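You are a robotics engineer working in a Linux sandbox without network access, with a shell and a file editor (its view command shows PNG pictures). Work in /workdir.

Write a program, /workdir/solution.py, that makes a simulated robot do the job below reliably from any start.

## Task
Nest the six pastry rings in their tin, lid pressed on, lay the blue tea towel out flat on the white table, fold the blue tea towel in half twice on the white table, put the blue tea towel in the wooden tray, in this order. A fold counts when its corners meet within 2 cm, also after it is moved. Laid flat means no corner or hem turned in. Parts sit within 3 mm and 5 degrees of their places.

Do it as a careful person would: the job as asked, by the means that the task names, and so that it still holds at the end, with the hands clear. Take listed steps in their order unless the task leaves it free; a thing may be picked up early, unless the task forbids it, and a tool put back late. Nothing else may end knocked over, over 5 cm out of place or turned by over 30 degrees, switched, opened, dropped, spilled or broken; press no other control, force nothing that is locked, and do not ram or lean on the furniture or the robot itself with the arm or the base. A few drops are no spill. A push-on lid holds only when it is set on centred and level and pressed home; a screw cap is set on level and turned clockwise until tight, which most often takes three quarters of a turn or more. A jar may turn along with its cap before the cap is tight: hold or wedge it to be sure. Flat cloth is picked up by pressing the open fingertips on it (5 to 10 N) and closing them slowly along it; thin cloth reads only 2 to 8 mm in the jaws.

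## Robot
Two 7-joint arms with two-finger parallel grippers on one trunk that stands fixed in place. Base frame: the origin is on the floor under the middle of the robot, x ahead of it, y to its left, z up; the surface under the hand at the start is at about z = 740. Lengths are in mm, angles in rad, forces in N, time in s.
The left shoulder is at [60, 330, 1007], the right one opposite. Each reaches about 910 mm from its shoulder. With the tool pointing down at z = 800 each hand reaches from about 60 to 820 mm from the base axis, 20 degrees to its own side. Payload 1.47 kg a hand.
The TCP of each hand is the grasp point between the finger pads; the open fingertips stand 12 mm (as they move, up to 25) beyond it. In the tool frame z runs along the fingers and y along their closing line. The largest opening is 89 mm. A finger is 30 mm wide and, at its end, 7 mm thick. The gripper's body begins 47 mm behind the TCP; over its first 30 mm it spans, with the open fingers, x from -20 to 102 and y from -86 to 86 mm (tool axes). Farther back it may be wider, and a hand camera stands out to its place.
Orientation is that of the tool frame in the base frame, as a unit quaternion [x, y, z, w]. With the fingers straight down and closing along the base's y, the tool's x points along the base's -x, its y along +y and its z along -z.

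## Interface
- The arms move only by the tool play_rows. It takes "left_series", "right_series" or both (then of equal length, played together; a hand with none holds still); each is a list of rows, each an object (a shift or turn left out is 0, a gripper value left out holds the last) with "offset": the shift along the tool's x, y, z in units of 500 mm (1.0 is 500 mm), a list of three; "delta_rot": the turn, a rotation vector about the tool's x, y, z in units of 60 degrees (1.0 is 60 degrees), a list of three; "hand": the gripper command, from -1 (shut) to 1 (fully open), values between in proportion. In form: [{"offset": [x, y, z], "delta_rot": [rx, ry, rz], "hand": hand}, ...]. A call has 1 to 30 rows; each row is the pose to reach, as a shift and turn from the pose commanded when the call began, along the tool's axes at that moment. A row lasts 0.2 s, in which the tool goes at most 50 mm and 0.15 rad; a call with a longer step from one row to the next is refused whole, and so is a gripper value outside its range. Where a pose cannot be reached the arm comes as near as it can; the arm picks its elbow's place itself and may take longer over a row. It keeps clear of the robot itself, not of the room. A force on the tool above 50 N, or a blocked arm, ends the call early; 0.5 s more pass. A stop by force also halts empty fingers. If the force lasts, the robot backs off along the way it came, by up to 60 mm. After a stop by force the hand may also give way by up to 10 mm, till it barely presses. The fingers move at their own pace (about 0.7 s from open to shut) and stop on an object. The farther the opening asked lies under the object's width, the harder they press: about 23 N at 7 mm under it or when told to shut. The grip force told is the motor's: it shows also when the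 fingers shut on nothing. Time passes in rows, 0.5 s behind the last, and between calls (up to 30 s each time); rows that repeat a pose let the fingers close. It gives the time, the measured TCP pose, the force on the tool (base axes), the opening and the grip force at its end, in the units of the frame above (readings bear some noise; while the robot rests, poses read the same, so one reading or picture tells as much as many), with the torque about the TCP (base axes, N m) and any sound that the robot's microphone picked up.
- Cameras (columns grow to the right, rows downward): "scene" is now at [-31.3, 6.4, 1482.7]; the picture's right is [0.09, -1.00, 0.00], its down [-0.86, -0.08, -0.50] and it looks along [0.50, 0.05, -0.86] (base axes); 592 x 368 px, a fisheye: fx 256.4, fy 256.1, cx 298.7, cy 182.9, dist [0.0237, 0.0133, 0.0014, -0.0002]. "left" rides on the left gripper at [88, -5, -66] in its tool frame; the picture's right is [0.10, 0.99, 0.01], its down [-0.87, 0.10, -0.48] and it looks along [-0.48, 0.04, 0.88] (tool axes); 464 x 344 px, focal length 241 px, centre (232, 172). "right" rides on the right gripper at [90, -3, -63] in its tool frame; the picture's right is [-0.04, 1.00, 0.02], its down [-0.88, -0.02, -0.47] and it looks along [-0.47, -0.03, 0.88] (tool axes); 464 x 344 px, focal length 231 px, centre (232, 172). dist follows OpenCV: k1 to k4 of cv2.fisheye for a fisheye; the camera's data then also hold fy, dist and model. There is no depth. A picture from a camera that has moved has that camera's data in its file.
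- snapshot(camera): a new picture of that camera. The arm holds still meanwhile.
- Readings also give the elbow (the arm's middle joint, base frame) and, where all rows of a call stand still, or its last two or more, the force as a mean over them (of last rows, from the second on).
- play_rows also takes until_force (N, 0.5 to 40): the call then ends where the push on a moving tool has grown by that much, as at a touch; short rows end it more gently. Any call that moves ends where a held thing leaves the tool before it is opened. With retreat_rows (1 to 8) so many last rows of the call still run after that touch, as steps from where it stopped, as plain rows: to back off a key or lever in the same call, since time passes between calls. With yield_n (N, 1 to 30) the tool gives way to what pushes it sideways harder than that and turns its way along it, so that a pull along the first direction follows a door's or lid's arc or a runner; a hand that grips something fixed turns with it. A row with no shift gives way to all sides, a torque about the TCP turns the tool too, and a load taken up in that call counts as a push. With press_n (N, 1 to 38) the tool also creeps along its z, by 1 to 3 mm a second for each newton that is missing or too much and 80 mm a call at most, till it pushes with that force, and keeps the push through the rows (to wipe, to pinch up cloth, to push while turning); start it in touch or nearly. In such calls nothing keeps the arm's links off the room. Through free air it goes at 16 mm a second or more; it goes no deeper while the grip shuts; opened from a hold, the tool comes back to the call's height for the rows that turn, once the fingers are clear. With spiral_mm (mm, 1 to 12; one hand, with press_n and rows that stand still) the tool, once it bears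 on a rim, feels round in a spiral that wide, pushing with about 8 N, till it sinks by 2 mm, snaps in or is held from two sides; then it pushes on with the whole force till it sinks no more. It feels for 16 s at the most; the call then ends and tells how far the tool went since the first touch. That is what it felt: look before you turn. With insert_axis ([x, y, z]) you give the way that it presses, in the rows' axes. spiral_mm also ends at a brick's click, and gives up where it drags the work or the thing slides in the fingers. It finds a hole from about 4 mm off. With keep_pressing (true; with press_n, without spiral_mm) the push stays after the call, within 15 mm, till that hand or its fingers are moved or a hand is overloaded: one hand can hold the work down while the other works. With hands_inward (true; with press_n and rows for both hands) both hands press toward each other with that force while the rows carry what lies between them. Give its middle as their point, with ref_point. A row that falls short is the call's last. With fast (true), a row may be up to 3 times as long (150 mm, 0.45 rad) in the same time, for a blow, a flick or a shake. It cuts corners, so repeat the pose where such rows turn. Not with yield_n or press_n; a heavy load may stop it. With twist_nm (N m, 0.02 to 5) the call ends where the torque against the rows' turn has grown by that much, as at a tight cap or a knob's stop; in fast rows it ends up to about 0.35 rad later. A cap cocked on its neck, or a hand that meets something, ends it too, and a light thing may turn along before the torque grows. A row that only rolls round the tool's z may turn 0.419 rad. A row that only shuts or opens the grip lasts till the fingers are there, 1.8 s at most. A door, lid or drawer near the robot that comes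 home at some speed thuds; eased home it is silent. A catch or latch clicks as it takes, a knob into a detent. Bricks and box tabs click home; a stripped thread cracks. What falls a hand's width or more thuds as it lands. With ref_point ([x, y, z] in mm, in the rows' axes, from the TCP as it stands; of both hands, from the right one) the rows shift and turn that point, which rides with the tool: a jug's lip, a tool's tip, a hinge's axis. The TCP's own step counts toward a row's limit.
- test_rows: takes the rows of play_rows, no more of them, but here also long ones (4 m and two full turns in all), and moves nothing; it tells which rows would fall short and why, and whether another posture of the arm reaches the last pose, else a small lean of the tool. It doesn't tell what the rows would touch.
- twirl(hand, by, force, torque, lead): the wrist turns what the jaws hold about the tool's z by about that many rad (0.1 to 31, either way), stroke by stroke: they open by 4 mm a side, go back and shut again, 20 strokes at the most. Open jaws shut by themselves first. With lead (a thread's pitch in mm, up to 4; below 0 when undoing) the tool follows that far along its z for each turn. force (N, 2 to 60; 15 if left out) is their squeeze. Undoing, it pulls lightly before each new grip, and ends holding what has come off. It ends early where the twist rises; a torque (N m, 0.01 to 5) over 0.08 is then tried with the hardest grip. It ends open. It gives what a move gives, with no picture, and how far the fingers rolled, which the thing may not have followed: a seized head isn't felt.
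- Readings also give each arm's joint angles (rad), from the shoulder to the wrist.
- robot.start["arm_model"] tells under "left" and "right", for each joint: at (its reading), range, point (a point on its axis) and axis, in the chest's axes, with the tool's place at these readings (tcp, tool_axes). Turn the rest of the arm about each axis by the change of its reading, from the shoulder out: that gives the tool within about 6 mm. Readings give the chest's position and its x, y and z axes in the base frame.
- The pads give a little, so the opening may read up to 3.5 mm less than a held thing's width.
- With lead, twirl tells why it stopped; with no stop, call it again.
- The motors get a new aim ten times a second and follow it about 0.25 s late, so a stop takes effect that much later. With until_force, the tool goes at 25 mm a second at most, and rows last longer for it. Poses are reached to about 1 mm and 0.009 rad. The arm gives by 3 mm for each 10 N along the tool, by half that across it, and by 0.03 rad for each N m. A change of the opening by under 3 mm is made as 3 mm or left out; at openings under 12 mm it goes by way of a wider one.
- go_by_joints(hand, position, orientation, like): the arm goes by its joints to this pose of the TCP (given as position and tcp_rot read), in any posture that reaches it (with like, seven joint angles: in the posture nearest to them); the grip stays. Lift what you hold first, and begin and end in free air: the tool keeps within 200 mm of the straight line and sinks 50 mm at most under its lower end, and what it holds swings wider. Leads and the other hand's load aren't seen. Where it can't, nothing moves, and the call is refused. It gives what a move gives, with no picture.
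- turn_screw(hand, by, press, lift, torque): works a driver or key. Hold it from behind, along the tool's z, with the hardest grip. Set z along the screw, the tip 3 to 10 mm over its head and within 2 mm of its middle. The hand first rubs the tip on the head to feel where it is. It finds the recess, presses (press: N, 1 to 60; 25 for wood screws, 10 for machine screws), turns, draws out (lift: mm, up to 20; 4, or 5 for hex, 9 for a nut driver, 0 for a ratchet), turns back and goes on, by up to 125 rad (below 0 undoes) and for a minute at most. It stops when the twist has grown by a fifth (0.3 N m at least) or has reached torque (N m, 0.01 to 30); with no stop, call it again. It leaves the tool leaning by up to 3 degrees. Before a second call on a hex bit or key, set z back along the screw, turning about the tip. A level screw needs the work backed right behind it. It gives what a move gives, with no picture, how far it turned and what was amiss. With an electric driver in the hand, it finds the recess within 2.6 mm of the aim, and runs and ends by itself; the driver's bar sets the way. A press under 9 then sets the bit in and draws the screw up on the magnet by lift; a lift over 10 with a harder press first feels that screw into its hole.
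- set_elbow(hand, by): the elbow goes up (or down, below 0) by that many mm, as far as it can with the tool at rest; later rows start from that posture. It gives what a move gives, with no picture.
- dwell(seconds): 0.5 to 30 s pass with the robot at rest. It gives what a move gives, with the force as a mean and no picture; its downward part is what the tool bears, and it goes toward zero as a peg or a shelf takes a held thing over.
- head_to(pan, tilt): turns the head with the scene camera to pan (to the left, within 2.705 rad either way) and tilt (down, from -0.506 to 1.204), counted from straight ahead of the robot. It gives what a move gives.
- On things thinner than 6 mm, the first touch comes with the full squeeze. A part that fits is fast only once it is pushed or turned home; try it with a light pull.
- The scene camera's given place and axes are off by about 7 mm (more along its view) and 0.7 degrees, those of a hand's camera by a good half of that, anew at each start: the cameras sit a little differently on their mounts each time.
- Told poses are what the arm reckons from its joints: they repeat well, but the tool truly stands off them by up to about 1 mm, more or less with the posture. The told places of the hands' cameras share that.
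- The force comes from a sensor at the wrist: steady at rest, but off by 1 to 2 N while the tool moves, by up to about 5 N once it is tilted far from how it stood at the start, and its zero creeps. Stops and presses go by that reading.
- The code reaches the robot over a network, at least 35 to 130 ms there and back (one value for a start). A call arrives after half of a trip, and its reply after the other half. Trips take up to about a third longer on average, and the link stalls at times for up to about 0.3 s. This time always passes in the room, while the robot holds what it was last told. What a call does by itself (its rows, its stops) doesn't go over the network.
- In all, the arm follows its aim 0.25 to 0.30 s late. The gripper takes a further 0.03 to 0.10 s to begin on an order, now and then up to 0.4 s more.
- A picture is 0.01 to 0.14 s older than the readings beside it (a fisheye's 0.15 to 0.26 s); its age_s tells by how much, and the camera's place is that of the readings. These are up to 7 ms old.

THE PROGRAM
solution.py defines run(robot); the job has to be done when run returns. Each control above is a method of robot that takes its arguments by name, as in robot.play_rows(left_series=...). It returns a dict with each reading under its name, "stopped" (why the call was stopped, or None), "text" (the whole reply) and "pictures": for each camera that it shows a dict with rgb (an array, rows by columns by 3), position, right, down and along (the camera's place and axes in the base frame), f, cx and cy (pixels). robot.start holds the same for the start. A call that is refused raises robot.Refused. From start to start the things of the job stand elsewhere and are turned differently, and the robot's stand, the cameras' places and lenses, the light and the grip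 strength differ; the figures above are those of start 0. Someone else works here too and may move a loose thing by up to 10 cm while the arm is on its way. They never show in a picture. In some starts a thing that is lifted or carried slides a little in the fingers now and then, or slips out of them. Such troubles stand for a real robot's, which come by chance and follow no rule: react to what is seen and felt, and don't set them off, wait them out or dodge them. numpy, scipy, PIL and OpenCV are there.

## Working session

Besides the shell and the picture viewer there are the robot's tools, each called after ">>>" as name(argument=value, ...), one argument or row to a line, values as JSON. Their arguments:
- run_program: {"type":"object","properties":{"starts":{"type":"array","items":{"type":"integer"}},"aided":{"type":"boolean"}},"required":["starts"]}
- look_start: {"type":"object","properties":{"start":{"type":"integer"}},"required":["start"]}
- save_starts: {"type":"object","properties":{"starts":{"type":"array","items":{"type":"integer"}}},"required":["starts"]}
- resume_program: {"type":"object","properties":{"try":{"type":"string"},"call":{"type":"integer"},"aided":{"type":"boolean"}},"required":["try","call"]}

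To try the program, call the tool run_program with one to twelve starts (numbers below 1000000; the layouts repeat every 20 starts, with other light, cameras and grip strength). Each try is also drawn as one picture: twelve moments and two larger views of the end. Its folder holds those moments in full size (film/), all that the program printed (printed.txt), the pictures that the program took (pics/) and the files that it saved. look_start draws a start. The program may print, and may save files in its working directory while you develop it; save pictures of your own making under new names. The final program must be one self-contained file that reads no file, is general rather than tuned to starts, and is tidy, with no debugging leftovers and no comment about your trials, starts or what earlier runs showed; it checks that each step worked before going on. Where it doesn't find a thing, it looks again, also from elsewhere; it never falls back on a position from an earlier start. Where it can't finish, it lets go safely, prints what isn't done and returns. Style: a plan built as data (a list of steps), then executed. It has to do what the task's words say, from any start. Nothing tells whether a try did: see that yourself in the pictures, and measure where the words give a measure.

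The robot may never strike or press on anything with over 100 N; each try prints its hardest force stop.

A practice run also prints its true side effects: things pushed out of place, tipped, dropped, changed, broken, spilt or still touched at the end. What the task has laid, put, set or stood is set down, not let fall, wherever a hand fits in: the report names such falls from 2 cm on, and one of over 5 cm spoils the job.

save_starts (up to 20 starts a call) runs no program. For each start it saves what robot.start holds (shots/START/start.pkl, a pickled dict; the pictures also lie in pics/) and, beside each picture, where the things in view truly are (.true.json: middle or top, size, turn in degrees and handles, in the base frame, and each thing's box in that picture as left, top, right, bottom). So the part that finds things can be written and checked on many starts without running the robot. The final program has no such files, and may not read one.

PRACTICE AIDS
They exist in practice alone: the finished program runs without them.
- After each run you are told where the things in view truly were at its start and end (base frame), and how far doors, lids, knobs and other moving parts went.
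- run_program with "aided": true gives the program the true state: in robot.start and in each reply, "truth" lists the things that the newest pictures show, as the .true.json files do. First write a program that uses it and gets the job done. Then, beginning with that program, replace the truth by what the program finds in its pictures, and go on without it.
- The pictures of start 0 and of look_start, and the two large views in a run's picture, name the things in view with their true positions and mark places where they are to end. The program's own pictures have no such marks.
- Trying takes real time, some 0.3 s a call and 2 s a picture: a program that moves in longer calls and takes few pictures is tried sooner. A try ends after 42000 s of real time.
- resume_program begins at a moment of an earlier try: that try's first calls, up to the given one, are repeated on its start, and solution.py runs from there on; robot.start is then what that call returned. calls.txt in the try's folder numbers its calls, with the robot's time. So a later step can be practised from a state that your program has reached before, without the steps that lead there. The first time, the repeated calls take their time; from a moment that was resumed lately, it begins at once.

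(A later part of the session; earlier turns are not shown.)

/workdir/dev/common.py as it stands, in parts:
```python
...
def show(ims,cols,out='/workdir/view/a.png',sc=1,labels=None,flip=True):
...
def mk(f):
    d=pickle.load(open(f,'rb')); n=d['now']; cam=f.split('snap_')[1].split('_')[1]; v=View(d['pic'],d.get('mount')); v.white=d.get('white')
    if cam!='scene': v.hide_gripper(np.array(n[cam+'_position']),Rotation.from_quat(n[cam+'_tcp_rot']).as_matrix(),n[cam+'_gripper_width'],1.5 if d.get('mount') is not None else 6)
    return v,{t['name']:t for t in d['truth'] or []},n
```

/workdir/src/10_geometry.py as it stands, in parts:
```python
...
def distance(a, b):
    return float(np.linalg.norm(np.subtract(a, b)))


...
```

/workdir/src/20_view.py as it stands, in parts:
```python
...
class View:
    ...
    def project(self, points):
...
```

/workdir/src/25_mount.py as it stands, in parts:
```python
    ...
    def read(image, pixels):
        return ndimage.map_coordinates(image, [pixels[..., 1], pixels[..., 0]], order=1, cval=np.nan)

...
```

View /workdir/view/a.png

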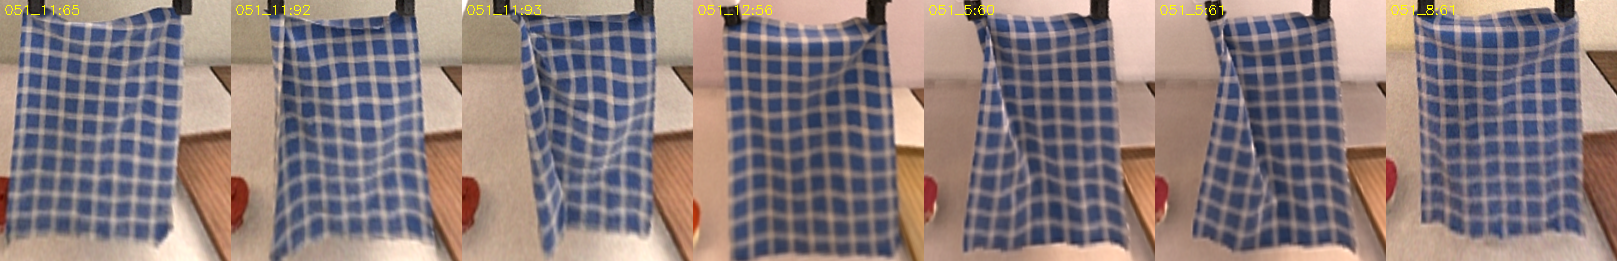

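```bash
cd /workdir && cat src/30_circles.py; grep -n -B4 -A6 "^STUCK a part did not arrive" runs/051_start1/log.txt | cut -c1-200 | tail -12; python3 - <<'E'
exec(open('/workdir/dev/common.py').read())
F=sorted(glob.glob('runs/051_start1/snap*')); ims=[];labs=[]
for f in F[38:90]:
    v,t,n=mk(f); p=v.project(np.array([342,-63,758.]))
    if 'scene' not in f and 30<p[0]<434 and 30<p[1]<314 and v.usable[int(p[1]),int(p[0])]:
        ims.append(v.rgb[int(p[1])-30:int(p[1])+30,int(p[0])-30:int(p[0])+30]*1.2); labs.append(f.split('snap_')[1][:8]+' %d'%distance(v.position,[342,-63,758])); print(t.get('smallest pastry ring')) if len(ims)==1 else 0
show(ims[:8],8,sc=3,labels=labs,flip=False)
E
```

```text
# ---------------------------------------------------------------- round things in pictures

DIRECTIONS = heading(np.linspace(0, 2 * np.pi, 144, endpoint=False))
OFFSETS = np.linspace(-8, 8, 161)


@dataclass(eq=False)
class Part:
    """A ring, the tin or the lid, as a picture shows it; the radius tells which."""
    centre: np.ndarray
    radius: float
    score: float


def circle_scores(view, grid, z, radii):
    """For each radius, a map of how well the picture's edges follow a level circle there."""
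    colours, seen = view.sample(at(grid.xy, z))
    pixel = (view.position[2] - z) / view.picture["f"]
    light = ndimage.gaussian_filter(brightness(colours), 0.6 * pixel / grid.cell)
    along_x, along_y = np.gradient(light)
    slope = along_x + 1j * along_y
    grain = 2.5 * np.median(np.abs(slope[seen])) if seen.any() else 1.0
    edges = (slope ** 2 / (np.abs(slope) ** 2 + grain ** 2 + 1e-9) * seen).astype(np.complex64)
    half = int(max(radii) / grid.cell) + 6
    span = np.arange(-half, half + 1) * grid.cell
    offset = span[:, None] + 1j * span[None, :]
    scores = []
    for radius in radii:
        weight = np.exp(-0.5 * ((np.abs(offset) - radius) / np.hypot(0.5, 0.6 * pixel)) ** 2)
        kernel = (weight / weight.sum() * np.exp(-2j * np.angle(offset))).astype(np.complex64)
        scores.append(signal.fftconvolve(edges, kernel, mode="same").real)
    return np.array(scores)


def tube_scores(view, grid, foot, top, radii):
    """Like circle_scores, for an upright tube: its rim and its foot both count."""
    radii = np.asarray(radii)
    rims = circle_scores(view, grid, top, radii - WALL / 2)
    feet = circle_scores(view, grid, foot, radii - 0.75 * WALL)
    return rims + 0.6 * ndimage.maximum_filter(feet, (1, 3, 3))


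def radial_rise(view, image, centre, radius, z):
    """How an image rises outward across a circle, from -1 to 1, by direction and by offset."""
    points = centre + DIRECTIONS[:, None] * (radius + OFFSETS)[:, None]
    values, seen = view.sample(at(points, z), image)
    rise = ndimage.gaussian_filter(values, (1.5, 2.5), order=(0, 1), mode=("wrap", "nearest")) * seen
    near = np.abs(rise[:, np.abs(OFFSETS) < 5])
    return rise / (near.max(axis=1, keepdims=True) + 3 * np.median(near) + 1e-9)


def trace_circle(strength, centre, edges=(0.0,), reach=3.0):
    """The centre at which circles at these offsets gather the most strength, and their mean strength."""
    best = np.zeros(2)
    for span in (reach, reach / 8):
        shifts = Grid.around(best, span, span / 10).xy.reshape(-1, 2)
        offsets = (shifts @ DIRECTIONS.T)[:, None] + np.array(edges)[:, None]
        columns = np.rint(np.interp(offsets, OFFSETS, np.arange(len(OFFSETS)))).astype(int)
        scores = strength[np.arange(len(DIRECTIONS)), columns].mean(axis=(1, 2))
        best = shifts[scores.argmax()]
    return centre + best, float(scores.max())


def trace_ring(view, centre, radius, top, reach=1.5):
    rise = radial_rise(view, brightness(view.rgb), centre, radius, top)
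    return trace_circle(np.abs(rise) ** 0.7, centre, (0.0, -WALL), reach)


def trace_tin(view, centre, z, reach=3.0):
    """The tin by its rim, which is brighter than the hollow it surrounds."""
    rise = radial_rise(view, brightness(view.rgb), centre, TIN_RADIUS - WALL, z + TIN_HEIGHT)
    return trace_circle(rise, centre, reach=reach)


def trace_nested(view, centre, radius, floor):
    """The innermost ring in the tin, by its bluish top and by its wall against the dark floor."""
    logs = np.log(view.rgb + 25)
    steel = logs[..., 2] - 0.5 * logs[..., 0]
    far_side = DIRECTIONS @ unit(centre - view.position[:2]) > 0.2
    for reach in (min(6.0, TIN_RADIUS - WALL - radius), 1.5):
        inner, outer = (radial_rise(view, steel, centre, edge, floor + RING_HEIGHT) for edge in (radius - WALL, radius))
        foot = radial_rise(view, brightness(view.rgb), centre, radius - WALL, floor) * far_side[:, None]
        centre, score = trace_circle(np.minimum(inner, -outer) / 2 + (inner - outer) / 4 + foot, centre, reach=reach)
    return centre, score


def find_lid(view, grid, z):
    """The red lid, lying at the height z, by its outline."""
    red, _ = view.tints()
    redness, seen = view.sample(at(grid.xy, z + LID_HEIGHT / 2), red)
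    depth = ndimage.distance_transform_edt(np.pad((redness > 0.35) & seen, 1))[1:-1, 1:-1] * grid.cell
    centre, score = grid.place(np.unravel_index(depth.argmax(), depth.shape)), 0.0
    if depth.max() > 0.7 * LID_RADIUS:
        far_side = DIRECTIONS @ (centre - view.position[:2]) + LID_RADIUS > 0
        for reach in (5.0, 2.0):
            rise = radial_rise(view, -red, centre, LID_RADIUS, z + LID_HEIGHT * far_side[:, None])
            centre, score = trace_circle(rise, centre, reach=reach)
    return Part(centre, LID_RADIUS, 2 * score)


def find_tubes(view, grid, foot, top, radii):
    scores = tube_scores(view, grid, foot, top, radii)
    best, sizes = scores.max(axis=0), scores.argmax(axis=0)
    peaks = (best > 0.5) & (best == ndimage.maximum_filter(best, int(31 / grid.cell)))
    return [Part(centre, radii[size], float(score))
            for centre, size, score in zip(grid.xy[peaks], sizes[peaks], best[peaks])]


def distinct(parts):
    """Of sightings that overlap, the clearest."""
    kept = []
    for part in sorted(parts, key=lambda part: -part.score):
        if all(distance(part.centre, other.centre) > 0.8 * (part.radius + other.radius) for other in kept):
            kept.append(part)
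    return kept


def spot_parts(view, grid, z):
    """The steel rings, the cream tin and the red lid that stand on this patch of the table."""
    red, blue = view.tints()

    def off_colour(part, top, expected):
        band = at(part.centre + (part.radius - np.arange(0.5, 6))[:, None, None] * DIRECTIONS, top)
        return max(distance([view.sample(band, image)[0].mean() for image in (red, blue)], expected) - 0.08, 0)

    rings = find_tubes(view, grid, z, z + RING_HEIGHT, RING_RADII)
    tins = find_tubes(view, grid, z + TIN_FLOOR, z + TIN_HEIGHT, [TIN_RADIUS])
    for ring in rings:
        ring.centre = trace_ring(view, ring.centre, ring.radius, z + RING_HEIGHT)[0]
        ring.score -= 2.5 * off_colour(ring, z + RING_HEIGHT, (-0.02, 0.02))
    for tin in tins:
        tin.centre, rim = trace_tin(view, tin.centre, z)
        tin.score += rim - 0.3 - 4 * off_colour(tin, z + TIN_HEIGHT, (0.04, -0.12))
    return distinct([part for part in rings + tins + [find_lid(view, grid, z)] if part.score > 0.65])


--
175-  #118 play 1  t=164 real 1.8    ('l', [215.9, -104.5, 794.4], [-0.1, -0.3, 0.4], 20.9)
176-  #119 play 3  t=165 real 1.6    ('l', [216.0, -104.7, 839.7], [-0.2, -0.1, -0.4], 20.9)
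177-< pick (., left, Part([216.3, -105.3] r10 0.95)) -> None 
178-  #120 play 18  t=167 real 1.8 stopped in row 5 (left hand): the held thing left the tool; th   ('l', [297.3, 3.5, 839.8], [-0.2, -0.2, 0.2], 12.2)
179:STUCK a part did not arrive in the grip
180-STEP nest the smallest ring call 120 min 3
181-  #121 play 9  t=169 real 1.6    ('l', [486.9, 254.1, 862.0], [-0.3, -0.1, -0.1], 88.9)
182-  #122 snap 39 left
183-< inspect (., Part([487.2, 218.2] r34 1.24)) -> (Part([487.0, 217.9] r34 1.59), left) 
184-  #123 play 4  t=171 real 1.0    ('l', [486.1, 268.4, 843.2], [-0.2, -0.4, 0.2], 88.9)
185-  #124 snap 40 left
{'name': 'smallest pastry ring', 'centre': [342.0, -63.0, 758.0], 'size': [21.0, 21.0, 30.0], 'yaw': 70.0, 'tilt': 90, 'foot_top_z': [745.0, 770.0]}
```

View /workdir/view/a.png

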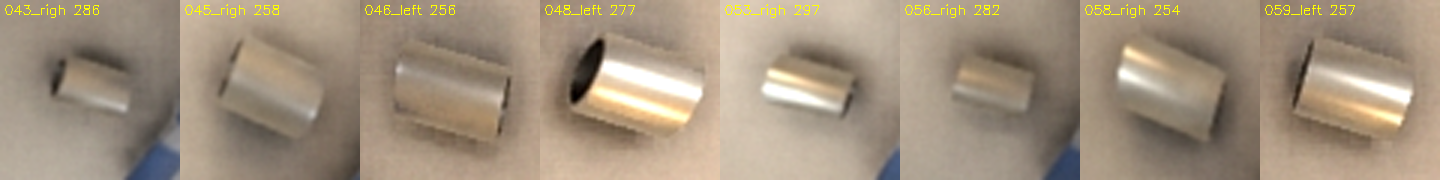

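```bash
cd /workdir && wc -l src/*.py && cat src/00_head.py src/10_geometry.py src/20_view.py
```

```text
   54 src/00_head.py
   80 src/10_geometry.py
   90 src/20_view.py
   67 src/25_mount.py
  136 src/30_circles.py
   64 src/32_scene.py
  120 src/34_cloth.py
   48 src/35_arms.py
  115 src/40_rig.py
  126 src/50_bench.py
  225 src/60_tin.py
  113 src/70_hands.py
  360 src/72_towel.py
   57 src/90_plan.py
 1655 total
"""Nest six pastry rings in their tin, close it, then spread, fold and put away a tea towel.

Lengths are in mm, angles in rad and forces in N; places are in the robot's base frame.
"""
from contextlib import suppress
from dataclasses import dataclass
from functools import partial
from typing import Callable, Optional

import cv2
import numpy as np
from scipy import ndimage, optimize, signal
from scipy.spatial.transform import Rotation

HANDS = ("left", "right")
SIDE = {"left": 1, "right": -1}
OTHER = {"left": "right", "right": "left"}
SHOULDER = {hand: np.array([60.0, 330.0 * SIDE[hand]]) for hand in HANDS}
EASY_REACH = 630.0  # from the shoulder, seen from above, with the tool pointing down
FULL_REACH = 690.0
SHOULDER_Z = 1007.0
ARM_LENGTH = 636.0  # from the shoulder to the wrist's bend, a little short of straight
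WRIST_CRANK = 76.0
WRIST_LENGTH = 247.0
WRIST_RANGE = 2.85
EASY_POSTURE = [-0.4, -0.8, -0.1, 2.4, -0.1, 1.6, -2.1]  # of a parked arm, far from its joints' ends
OPEN = 89.0
FINGER_WIDTH = 30.0
FINGER_THICKNESS = 7.0
ROUGH_TABLE_Z = 740.0

RING_NAMES = ("largest", "large", "medium", "small", "very small", "smallest")
RING_RADII = (29.5, 25.7, 21.9, 18.1, 14.3, 10.5)
RING_HEIGHT = 30.0
WALL = 1.8
TIN_RADIUS = 34.1
TIN_HEIGHT = 37.0
TIN_FLOOR = 4.0
LID_RADIUS = 37.0
LID_HEIGHT = 9.0
LID_SEAT = 30.0  # the height of the lid's lower edge on the closed tin
KNOB_RADIUS = 11.0
KNOB_TOP = 28.0
TRAY_SIZE = (300.0, 230.0)
TRAY_HEIGHT = 30.0
TRAY_FLOOR = 6.0
TOWEL_LENGTH = 470.0
TOWEL_WIDTH = 330.0


class Stuck(Exception):
    """A step cannot be finished."""


# ---------------------------------------------------------------- geometry


def unit(vector):
    return np.asarray(vector, float) / (np.linalg.norm(vector) + 1e-12)


def distance(a, b):
    return float(np.linalg.norm(np.subtract(a, b)))


def heading(angle):
    return np.stack([np.cos(angle), np.sin(angle)], axis=-1)


def bearing(vector):
    return float(np.arctan2(vector[1], vector[0]))


def wrap(angle, period=2 * np.pi):
    return (angle + period / 2) % period - period / 2


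def at(xy, z):
    """Points of the plane, raised to the height z."""
    xy = np.asarray(xy, float)[..., :2]
    return np.concatenate([xy, np.broadcast_to(z, xy.shape[:-1])[..., None]], axis=-1)


def turn(vector):
    return Rotation.from_rotvec(vector).as_matrix()


def turn_vector(matrix):
    return Rotation.from_matrix(matrix).as_rotvec()


def pose(xy, z, yaw, lean=(0.0, 0.0)):
    """A tool pose: fingers down, the camera behind them looking toward yaw, then swung by lean."""
    return np.array([xy[0], xy[1], z, yaw, lean[0], lean[1]], float)


def tool_axes(tool):
    return turn([tool[5], -tool[4], 0]) @ turn([0, 0, tool[3]]) @ np.diag([-1.0, 1.0, -1.0])


def shifted(tool, xy=(0.0, 0.0), z=0.0):
    return tool + pose(xy, z, 0.0)


def fingertip(opening):
    """How far the fingertips stand beyond the TCP: they swing on links of 55 mm."""
    return float(np.sqrt(55.0 ** 2 - (opening / 2 - 9.0) ** 2) - 30.0)


class Grid:
    """A patch of a level plane as an array: rows run along x, columns along y."""

    def __init__(self, low, high, cell):
        self.low = np.asarray(low, float)[:2]
        self.cell = cell
        self.shape = tuple(np.round((np.asarray(high)[:2] - self.low) / cell).astype(int) + 1)
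        self.xy = self.place(np.moveaxis(np.indices(self.shape), 0, -1))

    @classmethod
    def around(cls, centre, half, cell):
        centre = np.asarray(centre, float)[:2]
        return cls(centre - half, centre + half, cell)

    def place(self, index):
        return self.low + np.asarray(index) * self.cell

    def index(self, xy):
        return (np.asarray(xy)[..., :2] - self.low) / self.cell

    def sample(self, values, xy):
        index = np.moveaxis(np.atleast_2d(self.index(xy)), -1, 0)
        return ndimage.map_coordinates(values.astype(np.float32), index, order=1)


# ---------------------------------------------------------------- pictures


class View:
    """A picture with its camera; `error` is the mount's shift and turn in the camera's axes."""

    def __init__(self, picture, error=None):
        self.picture = picture
        self.rgb = picture["rgb"].astype(np.float32)
        self.usable = np.ones(self.rgb.shape[:2], np.float32)
        self.white = None
        self.correct(np.zeros(6) if error is None else error)

    def correct(self, error):
        told = np.array([self.picture[axis] for axis in ("right", "down", "along")], float)
        self.position = np.asarray(self.picture["position"], float) + error[:3] @ told
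        self.axes = turn(error[3:]) @ told

    def project(self, points):
        picture = self.picture
        x, y, z = np.moveaxis((points - self.position) @ self.axes.T, -1, 0)
        if picture.get("model") == "fisheye":
            off_axis = np.hypot(x, y) + 1e-9
            angle = np.arctan2(off_axis, z)
            scale = angle * np.polyval([*picture["dist"][::-1], 1.0], angle ** 2) / off_axis
        else:
            scale = 1.0 / np.maximum(z, 1.0)
        return np.stack([picture["cx"] + picture["f"] * scale * x,
                         picture["cy"] + picture.get("fy", picture["f"]) * scale * y], axis=-1)

    def rays(self, pixels):
        picture = self.picture
        focal = [picture["f"], picture.get("fy", picture["f"])]
        flat = (np.asarray(pixels, float) - [picture["cx"], picture["cy"]]) / focal
        if picture.get("model") == "fisheye":
            angle = bent = np.linalg.norm(flat, axis=-1, keepdims=True) + 1e-9
            for _ in range(6):
                angle = bent / np.polyval([*picture["dist"][::-1], 1.0], angle ** 2)
            flat = flat * np.tan(np.minimum(angle, 1.5)) / bent
        rays = at(flat, 1.0) @ self.axes
        return rays / np.linalg.norm(rays, axis=-1, keepdims=True)

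    def on_plane(self, pixels, z):
        rays = self.rays(pixels)
        return self.position[:2] + rays[..., :2] * (z - self.position[2]) / rays[..., 2:]

    def sample(self, points, image=None):
        """Colours at a two-dimensional array of points, and which of them are in plain view."""
        pixels = self.project(points).astype(np.float32)
        values = cv2.remap(self.rgb if image is None else image, pixels, None, cv2.INTER_CUBIC,
                           borderMode=cv2.BORDER_REPLICATE)
        return values, cv2.remap(self.usable, pixels, None, cv2.INTER_LINEAR) > 0.99

    def tints(self):
        """Images of redness and blueness against green, both zero for the table's own colour."""
        white = table_white(self) if self.white is None else self.white
        logs = np.log(cv2.GaussianBlur(self.rgb, (0, 0), 0.7) / white + 0.08).astype(np.float32)
        return logs[..., 0] - logs[..., 1], logs[..., 2] - logs[..., 1]

    def hide_gripper(self, tcp, axes, opening, margin):
        inner, tip = opening / 2, fingertip(opening)
        boxes = [((-15, 15), (inner, inner + 8), (-40, tip)),
                 ((-16, 16), (inner, inner + 13), (-40, tip - 11)),
                 ((-20, 20), (inner, inner + 36), (-70, tip - 50)),
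                 ((-20, 22), (0, 86), (-70, -44))]
        for xs, ys, zs in boxes:
            spans = [(low - margin, high + margin) for low, high in (xs, ys, zs)]
            corners = np.stack(np.meshgrid(*spans), axis=-1).reshape(-1, 3)
            for side in (1, -1):
                pixels = self.project(tcp + (corners * [1, side, 1]) @ axes.T)
                cv2.fillConvexPoly(self.usable, cv2.convexHull(pixels.astype(np.int32)), 0)


def brightness(colours):
    return np.log(np.maximum(colours.mean(axis=-1), 0) + 25.0)


def table_white(view):
    """The table's colour: that of the picture's bright, even parts."""
    light = ndimage.gaussian_filter(brightness(view.rgb), 1.5)
    even = (ndimage.maximum_filter(light, 15) - ndimage.minimum_filter(light, 15) < 0.1) & (view.usable > 0)
    even &= light > np.percentile(light, 40)
    return np.median(view.rgb[even if even.sum() > 200 else light >= np.percentile(light, 90)], axis=0)


def largest_patch(mask):
    labels, count = ndimage.label(mask)
    return labels == 1 + np.bincount(labels.ravel())[1:].argmax() if count else mask
```

```bash
cd /workdir && cat src/70_hands.py
```

```text
# ---------------------------------------------------------------- handling the towel

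HANG = 485.0  # fingertips this far over the table hold the towel clear of it by a short edge
ELBOW_ROOM = 27.0  # what the fingers need around a corner
CORNER_BITE = 42.0
OVERHANG = 24.0
ONE_PLEAT = 3.1  # shut jaws that read more than this hold several layers
EMPTY = 0.7  # shut jaws that read less than this hold no cloth
# By the number of folds: the depth and height from which the towel is looked at, its length along the lane and its width.
SHAPES = ((270, 260, TOWEL_LENGTH, TOWEL_WIDTH), (190, 170, TOWEL_LENGTH / 2, TOWEL_WIDTH),
          (160, 150, TOWEL_WIDTH / 2, TOWEL_LENGTH / 2))


def together(*stations):
    """Each hand's waypoints, from stations that give a pose for each hand."""
    return {hand: [station[hand] for station in stations] for hand in stations[0]}


class Hands:
    """Pinches, carries and lets go of cloth."""

    def __init__(self, bench):
        self.bench, self.rig = bench, bench.rig
        self.holding = set()

    def spot(self, hand, xy, height, yaw=None, lean=(0.0, 0.0)):
        return reaching(hand, xy, self.bench.z + height, self.rig.aim[hand][3] if yaw is None else yaw, lean)

    def tips(self, hand):
        return self.rig.position(hand) + fingertip(0) * self.rig.axes(hand)[:, 2]

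    def span(self):
        return distance(self.tips("left"), self.tips("right"))

    def resting(self, hand, xy, yaw, lean, opening):
        """The pose in which the lowest corner of the open fingertips is just over the table."""
        tool = self.spot(hand, xy, 0, yaw, lean)
        dip = np.abs(tool_axes(tool)[2, :2]) @ [FINGER_WIDTH / 2, opening / 2]
        return tips_at(xy, self.bench.z + 3.5 + dip, yaw, tool[4:], opening)

    def pinch(self, shapes, opening):
        """Press the open fingertips on the cloth and close them; shapes give each hand's pose by opening."""
        rig = self.rig
        openings = np.r_[[opening] * 4, np.linspace(opening, 0, int(opening / 5.5) + 1)[1:], 0, 0]
        paths = {hand: [shape(width) for width in openings] for hand, shape in shapes.items()}
        self.carry({hand: [shifted(path[0], z=70), path[0]] for hand, path in paths.items()}, step=25, opening=opening)
        rig.move(paths, opening=openings, press_n=7)
        if any(rig.opening(hand) > 14 for hand in shapes):
            rig.grip(shapes, opening)
            raise Stuck("the fingers closed on something other than the towel")
        self.holding |= set(shapes)
        self.carry({hand: shifted(path[-1], z=22) for hand, path in paths.items()})

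    def scoop(self, tips, yaws, opening, rise=0.0, beyond=6.0):
        """Pinch at tips: the inner finger pins the cloth, and the outer one sweeps the tip up to it."""
        def shape(hand, width):
            tip, tilt = tips[hand], min(np.arcsin(min(rise / (width + FINGER_THICKNESS), 1.0)), 0.36)
            middle = tip.place + (opening - beyond - np.cos(tilt) * width / 2) * tip.inward
            tool = self.resting(hand, middle, yaws[hand], tilt * tip.inward, opening)
            return shifted(tool, z=np.sin(tilt) * (width - opening) / 2)

        self.pinch({hand: partial(shape, hand) for hand in tips}, opening)

    def gather(self, grips, opening, floor=0.0):
        """Pinch up a pleat between both fingers; grips give each hand's place, yaw and lean."""
        tools = {hand: shifted(self.resting(hand, *grip, opening), z=floor) for hand, grip in grips.items()}
        self.pinch({hand: lambda _, tool=tool: tool for hand, tool in tools.items()}, opening)

    def clasp(self, hand, place, inward, yaw):
        """Take all layers by their faces where they overhang the table: one finger raises them from below."""
        tilt = 0.5

        def jaws(ahead, height, width=OPEN):
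            middle = place + (ahead + np.cos(tilt) * width / 2) * inward
            return tips_at(middle, self.bench.z + height + np.sin(tilt) * width / 2, yaw, tilt * inward, width)

        self.carry({hand: [jaws(-15, 50), jaws(-15, 8)]}, step=20, opening=OPEN)
        self.carry({hand: jaws(-15, -26)}, step=5, until_force=5)
        self.carry({hand: [jaws(16, -26), jaws(20, -14), jaws(26, -3), jaws(35, 7)]}, step=7)
        widths = np.linspace(OPEN, 0, 9)[1:]
        self.holding.add(hand)
        self.carry({hand: [jaws(35, 7, width) for width in widths]}, opening=widths)

    def carry(self, goals, step=30.0, **options):
        if not self.rig.move(goals, step=step, **options):
            raise Stuck(self.rig.now["stopped"] or "an arm did not get to its place")
        if any(self.rig.opening(hand) < EMPTY for hand in self.holding):
            raise Stuck("the towel is not in the grip")

    def stretch(self, limit):
        """Draw the hands apart till the cloth between them is just taut; gives their distance."""
        rig = self.rig
        apart = unit((self.tips("left") - self.tips("right"))[:2])
        slack = (rig.force("right") - rig.force("left"))[:2] @ apart
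        for _ in range(6):
            way = max(limit - self.span(), 2.0) / 2 * apart
            if rig.move({hand: shifted(rig.aim[hand], SIDE[hand] * way) for hand in HANDS}, step=3, until_force=1.3):
                raise Stuck("the towel did not come taut")
            if (rig.force("right") - rig.force("left"))[:2] @ apart - slack > 1.0:
                break
        span = self.span()
        self.carry({hand: shifted(rig.aim[hand], -4 * SIDE[hand] * apart) for hand in HANDS})
        return span

    def release(self, hands, opening):
        self.rig.grip(hands, opening)
        self.holding -= set(hands)


def easy_yaw(hand, xy, yaw, wanted, period=np.pi):
    return min(yaw_choices(hand, xy, yaw, period), key=lambda choice: abs(choice - wanted))
```

```bash
cd /workdir && cat src/72_towel.py
```

```text
class TowelWork:
    """Spreads the towel in the lane between the tin and the tray, folds it and puts it away."""

    def __init__(self, bench):
        self.bench, self.rig, self.hands = bench, bench.rig, Hands(bench)

    @property
    def lane(self):
        """The frame of the free lane: from the front edge, along its middle."""
        bench = self.bench
        left = bench.table.local(bench.tin.centre)[1] - LID_RADIUS
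        right = bench.table.local(bench.tray.place(rectangle(TRAY_SIZE)))[:, 1].max()
        return Frame(bench.table.place((0, max((left + right) / 2, left - TOWEL_WIDTH / 2 - 55))), bench.table.yaw)

    def abreast(self, depth, height, span, turns=(1, 1), lean=0.0, swing=0.0, tilts=(0.0, 0.0)):
        """Both hands side by side over the lane.

        turns: each wrist's outward turn, in right angles. lean: the fingers point ahead by this much.
        swing: the pair is turned about its middle. tilts: each hand's fingers point inward by this much.
        """
        line = Frame(self.lane.place((depth, 0)), self.lane.yaw + swing)
        return {hand: self.hands.spot(hand, line.place((0, SIDE[hand] * span / 2)), height,
                                      line.yaw + SIDE[hand] * turned * np.pi / 2, (lean, -SIDE[hand] * inward) @ line.axes)
                for hand, turned, inward in zip(HANDS, turns, tilts)}

    # Looking

    def border(self, views, centre, half, cell=1.5, height=3.0):
        grid = Grid.around(centre, half, cell)
        return outline(towel_mask(views, grid, self.bench.z + height, self.bench.table), grid)

    def look_down(self, hand, xy, height, yaw):
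        """A picture of a place from a hand that stands this high."""
        self.hands.carry({hand: self.hands.spot(hand, xy + (45 - 0.3 * height) * heading(yaw), height, yaw)},
                         step=45, hold=1, opening=OPEN)
        return self.rig.look(hand)

    def survey(self, depth, height):
        """The towel's border, seen from both hands over the lane."""
        self.hands.carry(self.abreast(depth, height, 250, tilts=(0.35, 0.35)), step=45, hold=1, opening=OPEN)
        return self.border([self.rig.look(hand) for hand in HANDS], self.lane.place((depth, 0)), 380)

    def sheet(self, folds):
        """The towel's outline, which has to be that of so many folds."""
        depth, height, length, width = SHAPES[folds]
        sheet = fit_sheet(self.survey(depth, height), self.lane.yaw)
        if not sheet.measures(length, width, 14):
            raise Stuck("the towel does not lie " + ("squarely folded" if folds else "flat"))
        return sheet

    # Finding a short edge

    def room(self, xy):
        """How far a place lies from the tin, the tray and the drop in front of the table."""
        bench = self.bench
        return min(distance(xy, bench.tin.centre) - LID_RADIUS, bench.off_tray(xy), bench.table.local(xy)[0] + 15)

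    def take_tip(self, hand, tip, wanted_yaw):
        """Look at a tip from close by and pinch it; True if it looked like an open corner."""
        yaw = easy_yaw(hand, tip.place, bearing(tip.inward) + np.pi / 2, wanted_yaw)
        border = self.border([self.look_down(hand, tip.place, 125, yaw)], tip.place, 130, 1.0)
        outward = border @ -tip.inward - 3 * np.maximum(np.linalg.norm(border - tip.place, axis=1) - 30, 0)
        close = tip_at(border, int(outward.argmax()))
        if distance(close.place, tip.place) > 55:
            raise Stuck("the towel's tip was no longer in its place")
        yaw = easy_yaw(hand, close.place, bearing(close.inward) + np.pi / 2, yaw)
        self.hands.scoop({hand: close}, {hand: yaw}, CORNER_BITE if close.square else 52)
        return close.square

    def take_any_tip(self, middle):
        """Pinch the tip that looks most like a corner, or else the towel's middle; True if it looked like one."""
        bench = self.bench
        bench.park("left")
        border = self.border([self.look_down("right", middle + (0, 10), 360, -np.pi / 2)], middle, 380)
        middle = border.mean(axis=0)

        def strain(tip, hand):
            return max(distance(tip.place, SHOULDER[hand]) - FULL_REACH, 0)

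        def merit(tip):
            return (distance(tip.place, middle) - 150 * abs(tip.angle - np.pi / 2) - 0.3 * self.lane.local(tip.place)[0]
                    - min(strain(tip, "left"), 40 + strain(tip, "right")))

        tips = find_tips(border) + [farthest_tip(border, direction) for direction in DIRECTIONS[::9]]
        tip = max((tip for tip in tips if self.room(tip.place) > ELBOW_ROOM), key=merit, default=None)
        if tip is None:
            self.hands.gather({"right": (middle, -np.pi / 2, (0.0, 0.0))}, 60, floor=TRAY_FLOOR + 5)
            return False
        hand = min(HANDS, key=partial(strain, tip))
        bench.park(OTHER[hand])
        return self.take_tip(hand, tip, SIDE[hand] * np.pi)

    def hanging_length(self, hand):
        """How far the towel hangs down from the other hand, seen from the side."""
        top = self.hands.tips(OTHER[hand])
        yaw = self.lane.yaw + SIDE[hand] * 1.5 * np.pi
        self.hands.carry({hand: self.hands.spot(hand, top[:2] - 250 * heading(yaw), 240, yaw, 0.55 * heading(yaw))},
                         step=45, hold=2, opening=OPEN)
        grid = Grid((-160, 280), (160, 600), 3.0)
        dye, _ = dye_map([self.rig.look(hand)], top + grid.xy @ [at(self.lane.axes[0], 0), (0, 0, -1)])
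        return grid.xy[blue_squares(dye, grid), 1].max(initial=300)

    def take_lowest_corner(self, hand):
        """Draw the lowest corner of the hanging towel out over the table and pinch it; gives how far it hung."""
        hands, lane, other, side = self.hands, self.lane, OTHER[hand], SIDE[hand]

        def held(across, height):
            return hands.spot(other, lane.place((140, side * across)), height, lane.yaw - side * np.pi)

        hands.carry({other: [hands.spot(other, hands.tips(other), 130), held(60, 600)]})
        length = min(self.hanging_length(hand), 560)
        hands.carry({other: [held(140, length + 40), held(0, length - 40), held(-230, length - 215)]}, step=25)
        view = self.look_down(hand, lane.place((140, side * 90)), 250, self.rig.aim[hand][3])
        tip = farthest_tip(self.border([view], lane.place((140, side * 60)), 250), side * lane.axes[1])
        if side * lane.local(tip.place)[1] < -30 or self.room(tip.place) < ELBOW_ROOM:
            raise Stuck("the towel's lowest corner did not come to lie in the open")
        self.take_tip(hand, tip, side * np.pi)
        return length

    def lay_loose_corners(self, way, freed):
        """Stretch the towel between the hands, trail its loose corners ahead (1) or back (-1), and free these hands."""
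        hands, lane = self.hands, self.lane

        def ridge(run, height, span, which=HANDS):
            return {hand: hands.spot(hand, lane.place((190 + way * run, SIDE[hand] * span / 2 - 20)), height)
                    for hand in which}

        hands.carry(ridge(-way * 100, 330, hands.span()))
        span = hands.stretch(600) - 10
        hands.carry(together(ridge(-200, 330, span), ridge(-100, 255, span), ridge(150, 115, span)), step=25)
        hands.carry(ridge(140, 35, min(span - 60, 300), freed))
        hands.release(freed, 50)
        hands.carry(ridge(130, 170, 320, freed), step=45)

    def take_next_corner(self):
        """Pinch the loose corner that shares a short edge with the left hand's."""
        lane, held = self.lane, self.hands.tips("left")
        view = self.look_down("right", lane.place((220, 0)), 270, lane.yaw - 1.5 * np.pi)

        def misfit(tip):
            return abs(distance(at(tip.place, self.bench.z), held) - 290) + 100 * abs(tip.angle - np.pi / 2)

        tips = [tip for tip in find_tips(self.border([view], lane.place((220, 0)), 300))
                if lane.local(tip.place)[0] > 130 and self.room(tip.place) > ELBOW_ROOM and misfit(tip) < 75]
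        if not tips:
            raise Stuck("no short edge of the towel showed")
        self.take_tip("right", min(tips, key=misfit), -1.5 * np.pi)

    def take_corners(self, border, end):
        """Pinch both corners of the towel's far (1) or near (-1) end; False unless they lie open."""
        tips = {hand: farthest_tip(border, (end, SIDE[hand]) @ self.lane.axes) for hand in HANDS}
        if (abs(distance(tips["left"].place, tips["right"].place) - TOWEL_WIDTH + 12) > 24
                or not all(tip.square and self.room(tip.place) > ELBOW_ROOM for tip in tips.values())):
            return False
        self.hands.scoop(tips, {hand: easy_yaw(hand, tip.place, bearing(tip.inward) + np.pi / 2, SIDE[hand] * np.pi / 2)
                                for hand, tip in tips.items()}, CORNER_BITE)
        return True

    def hang(self, span, turns):
        """Raise the towel by two corners and draw them apart; gives the span at which to carry it."""
        self.hands.carry(self.abreast(180, HANG, span, turns))
        return max(self.hands.stretch(TOWEL_WIDTH + 15) - 6, span)

    def take_diagonal(self, middle):
        """Lay the towel's corners out in turn till the left hand has an open one and the right hand the opposite one."""
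        for _ in range(5):
            square = self.take_any_tip(middle)
            (holder,) = self.hands.holding
            length = self.take_lowest_corner(OTHER[holder])
            if square and holder == "left" and length > 500 and self.rig.opening(holder) < ONE_PLEAT:
                return
            self.lay_loose_corners(1, HANDS)
            middle = self.lane.place((200, 0))
        raise Stuck("no corner of the towel was found")

    def take_short_edge(self, middle):
        """Get the towel to hang untwisted by a short edge; gives the hands' span and turns."""
        self.take_diagonal(middle)
        self.lay_loose_corners(-1, ["right"])
        self.take_next_corner()
        self.hands.carry(self.abreast(180, 220, 215, (2, 3)))
        for turns in ((1, 3), (3, 3)):
            span = self.hang(215, turns)
            if span > TOWEL_WIDTH - 70:
                return span, turns
        raise Stuck("the towel does not hang by a short edge")

    def open_out(self):
        """Get hold of a short edge and trail the other one flat over the table."""
        self.bench.park(*HANDS)
        border = self.border([self.rig.look("scene")], self.lane.place((300, 0)), 600, 3.0)
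        nearly_flat = cv2.contourArea(border.astype(np.float32)) > 0.8 * TOWEL_LENGTH * TOWEL_WIDTH
        if nearly_flat and self.take_corners(self.survey(120, 200), -1):
            span, turns = self.hang(265, (1, 1)), (1, 1)
        else:
            span, turns = self.take_short_edge(border.mean(axis=0))
        self.hands.carry(together(*[self.abreast(depth, height, span, turns) for depth, height in
                                    ((490, 475), (240, 360), (-30, 200), (130, 120), (130, 30))]))
        self.hands.release(HANDS, 50)
        self.hands.carry(self.abreast(130, 140, span, turns), step=45)

    # Laying out, folding and putting away

    def lay_flat(self):
        """Take the towel up by its far corners and draw it flat over the table's front edge."""
        hands = self.hands
        if not self.take_corners(self.survey(220, 200), 1):
            raise Stuck("the towel's far corners do not lie open")
        span = self.hang(265, (1, 1))
        hands.carry(together(*[self.abreast(depth, height, span, (turned, turned), lean) for depth, height, turned, lean in (
            (-45, HANG, 1, 0), (-45, 420, 1, 0), (60, 370, 1, 0), (250, 180, 1, 0), (420, 50, 1.3, 0), (490, 16, 1.5, 0.4))]))
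        hands.release(HANDS, 30)
        self.rig.shift(HANDS, z=35, opening=60)

    def smooth_corners(self):
        """Stroke the two corners that were just let go outward."""
        hands = self.hands
        strokes = {}
        for hand in HANDS:
            outward, yaw = unit((1, SIDE[hand]) @ self.lane.axes), self.rig.aim[hand][3]
            strokes[hand] = [shifted(hands.resting(hand, hands.tips(hand)[:2] + way * outward, yaw, 0.15 * outward, 0), z=height)
                             for way, height in ((-35, 35), (-30, 1.5), (50, 1.5), (50, 80))]
        hands.carry({hand: stroke[0] for hand, stroke in strokes.items()}, step=12, opening=0)
        hands.carry(strokes, step=16)

    def spread(self):
        self.open_out()
        self.lay_flat()
        self.smooth_corners()

    def fold(self):
        """Lift the towel by the middles of its long edges and draw both halves over the front edge together."""
        hands, lane = self.hands, self.lane
        corners = self.sheet(0).corners
        left, right = corners[2:].mean(axis=0), corners[:2].mean(axis=0)
        crease = Frame((left + right) / 2, bearing(left - right) - np.pi / 2)
        span, drop = distance(left, right) - 32, TOWEL_LENGTH / 2
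        hands.gather({hand: (crease.place((-3, SIDE[hand] * span / 2)), crease.yaw + SIDE[hand] * np.pi / 2, (0.0, 0.0))
                      for hand in HANDS}, 46)
        held, end = partial(self.abreast, span=span - 3), drop + 75
        hands.carry({hand: shifted(self.rig.aim[hand], -2 * SIDE[hand] * crease.axes[1], drop - 20) for hand in HANDS})
        hands.carry(together(held(lane.local(crease.origin)[0], drop + 25), held(-45, drop + 25), held(-45, drop - 50),
                             held(40, drop - 75), held(end - 110, 55, lean=-0.2), held(end - 30, 25, lean=-0.5),
                             held(end, 12, lean=-0.5)), step=25)
        hands.release(HANDS, 26)
        hands.carry(together(held(end + 22, 52, lean=-0.5), held(end, 130)))

    def slide_to_edge(self):
        """Slide the folded towel till its open end overhangs the table; gives its corners."""
        hands, lane = self.hands, self.lane
        corners = self.sheet(1).corners
        start = Frame(corners[[0, 3]].mean(axis=0), bearing(corners[3] - corners[0]) - np.pi / 2)
        length = distance(corners[2], corners[3])

        def pads(frame, height):
            return {hand: shifted(hands.resting(hand, frame.place((110, SIDE[hand] * 135)),
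                                                frame.yaw + SIDE[hand] * np.pi / 2, (0.0, 0.0), 50), z=height) for hand in HANDS}

        hands.carry(together(pads(start, 60), pads(start, 3)), opening=50)
        self.rig.move(together(*[pads(start, 3)] * 3, pads(Frame(lane.place((-OVERHANG - 3, -10)), lane.yaw), 3)),
                      step=12, press_n=3)
        self.rig.shift(HANDS, z=60)
        corners = fit_sheet(self.survey(110, 170), lane.yaw).corners
        corners[3] = corners[2] + length * unit(corners[3] - corners[2])
        if abs(lane.local(corners[3])[0] + OVERHANG) > 10:
            raise Stuck("the towel did not slide to the table's edge")
        return corners

    def lying_end(self):
        """The frame of the end that lies on the table below the hands: its origin is the right corner."""
        lane = self.lane
        depth, across = lane.local(self.border([self.rig.look(hand) for hand in HANDS], lane.place((100, 0)), 220, 1.0)).T
        end = (depth < depth.min() + 25) & (np.abs(across) < 70)
        side = (np.abs(depth - depth.min() - 40) < 20) & (across < 0)
        if end.sum() < 20 or not side.any():
            raise Stuck("the towel's end did not come to lie on the table")
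        slope, offset = np.polyfit(across[end], depth[end], 1)
        right = np.median(across[side])
        return Frame(lane.place((offset + slope * right, right)), lane.yaw - slope)

    def fold_again(self):
        """Lift the folded towel by one side, trail the other side onto the table and lay the first back on it."""
        hands, lane = self.hands, self.lane
        _, _, crease, loose = self.slide_to_edge()
        edge, width = Frame(loose, bearing(crease - loose)), distance(crease, loose)
        swings = np.linspace(-np.pi / 2, 0, 6)
        hands.carry(together(*[self.abreast(130, 150, 290, (2.5, 1), swing=swing) for swing in swings[[2, 0]]]), step=45)
        hands.carry({"left": hands.spot("left", crease, 100), "right": hands.spot("right", loose, 100)})
        beside = lane.place((-FINGER_WIDTH / 2 - 4, lane.local(loose)[1]))
        hands.clasp("right", beside, -lane.axes[1], lane.yaw - np.pi)
        hands.scoop({"left": Tip(crease, unit((-1, -1) @ edge.axes), np.pi / 2)}, {"left": edge.yaw + 0.75 * np.pi}, 46, 1.5)
        grips = {"left": np.array([28, width - 28]), "right": np.array([45, edge.local(beside)[0]])}
        held = partial(self.abreast, span=grips["left"][1] - grips["right"][1] - 3, turns=(3, 1), tilts=(0.25, 0))
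        hands.carry(together(held(130, 200, swing=swings[0]), *[held(130, 335, swing=swing) for swing in swings]), step=25)
        hands.carry(together(held(-45, 335), held(-45, 250), held(40, 225), held(325, 125)), step=25)
        end = self.lying_end()

        def over(ahead, height, lean, turns=(2.5, 1)):
            return {hand: hands.spot(hand, end.place(grips[hand] + (ahead, 0)), height, end.yaw + SIDE[hand] * turned * np.pi / 2,
                                     (lean, tilt) @ end.axes) for hand, turned, tilt in zip(HANDS, turns, (-0.25, 0))}

        hands.carry(together(over(110, 110, 0, (3, 1)), over(60, 85, 0.2), over(20, 50, 0.4)), step=15)
        hands.carry(over(0, 20, 0.5), step=10, hold=1)
        hands.release(HANDS, 30)
        hands.carry(over(-25, 50, 0.5), opening=70)
        hands.carry(over(20, 130, 0))

    def put_away(self):
        """Take the folded towel by its four loose corners and trail it into the tray."""
        bench, hands = self.bench, self.hands
        bench.find_tray()
        corners = self.sheet(2).corners
        bench.park("left")
        tip = Tip(corners[0], unit(unit(corners[1] - corners[0]) + unit(corners[3] - corners[0])), np.pi / 2)
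        yaw = easy_yaw("right", tip.place, bearing(tip.inward) + np.pi / 2, -1.25 * np.pi)
        hands.scoop({"right": tip}, {"right": yaw}, 80, rise=7, beyond=0)
        target = bench.tray.place((TOWEL_LENGTH / 4, -TOWEL_WIDTH / 4))
        inward = unit(bench.tray.origin - target)
        yaw += wrap(bearing(inward) - bearing(corners[2] - corners[0]))

        def over(back, height, lean=0.0):
            return hands.spot("right", target + (50 + back) * inward, TRAY_FLOOR + height, yaw, lean * inward)

        hands.carry({"right": hands.spot("right", corners.mean(axis=0), 290)}, step=20)
        hands.carry({"right": [over(235, 285), over(235, 225), over(195, 180), over(90, 70), over(25, 32), over(0, 16, -0.6)]},
                    step=20)
        hands.release(["right"], 30)
        hands.carry({"right": over(0, 45, -0.6)}, opening=80)
        hands.carry({"right": over(0, 110, -0.3)})

    def check_put_away(self):
        tray = self.bench.tray
        view = self.look_down("right", tray.place((-20, -60)), 220, tray.yaw - np.pi / 2)
        sheet = fit_sheet(self.border([view], tray.origin, 260, height=TRAY_FLOOR + 6), tray.yaw)
        inside = (np.abs(tray.local(sheet.corners)) < np.divide(TRAY_SIZE, 2)).all()
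        if not (inside and sheet.measures(TOWEL_LENGTH / 2, TOWEL_WIDTH / 2, 30)):
            raise Stuck("the towel does not lie folded in the tray")

    def let_go(self):
        """Bring what the hands still hold of the towel down in the lane, and clear them."""
        hands, rig = self.hands, self.rig

        def bring(depth, height):
            way = self.lane.place((depth, 0)) - np.mean([hands.tips(hand)[:2] for hand in hands.holding], axis=0)
            rig.move({hand: hands.spot(hand, hands.tips(hand)[:2] + way, height) for hand in hands.holding}, step=30)

        with suppress(Stuck):
            self.bench.park(*set(HANDS) - hands.holding)
        if any(hands.tips(hand)[2] > self.bench.z + 60 for hand in hands.holding):
            bring(150, 430)
            for hand in [hand for hand in hands.holding if rig.opening(hand) < EMPTY]:
                hands.release([hand], OPEN)
                self.bench.park(hand)
            if hands.holding:
                bring(380, 65 if len(hands.holding) == 2 else 35)
        if hands.holding:
            hands.release(list(hands.holding), 50)
        self.bench.park(*HANDS)
```

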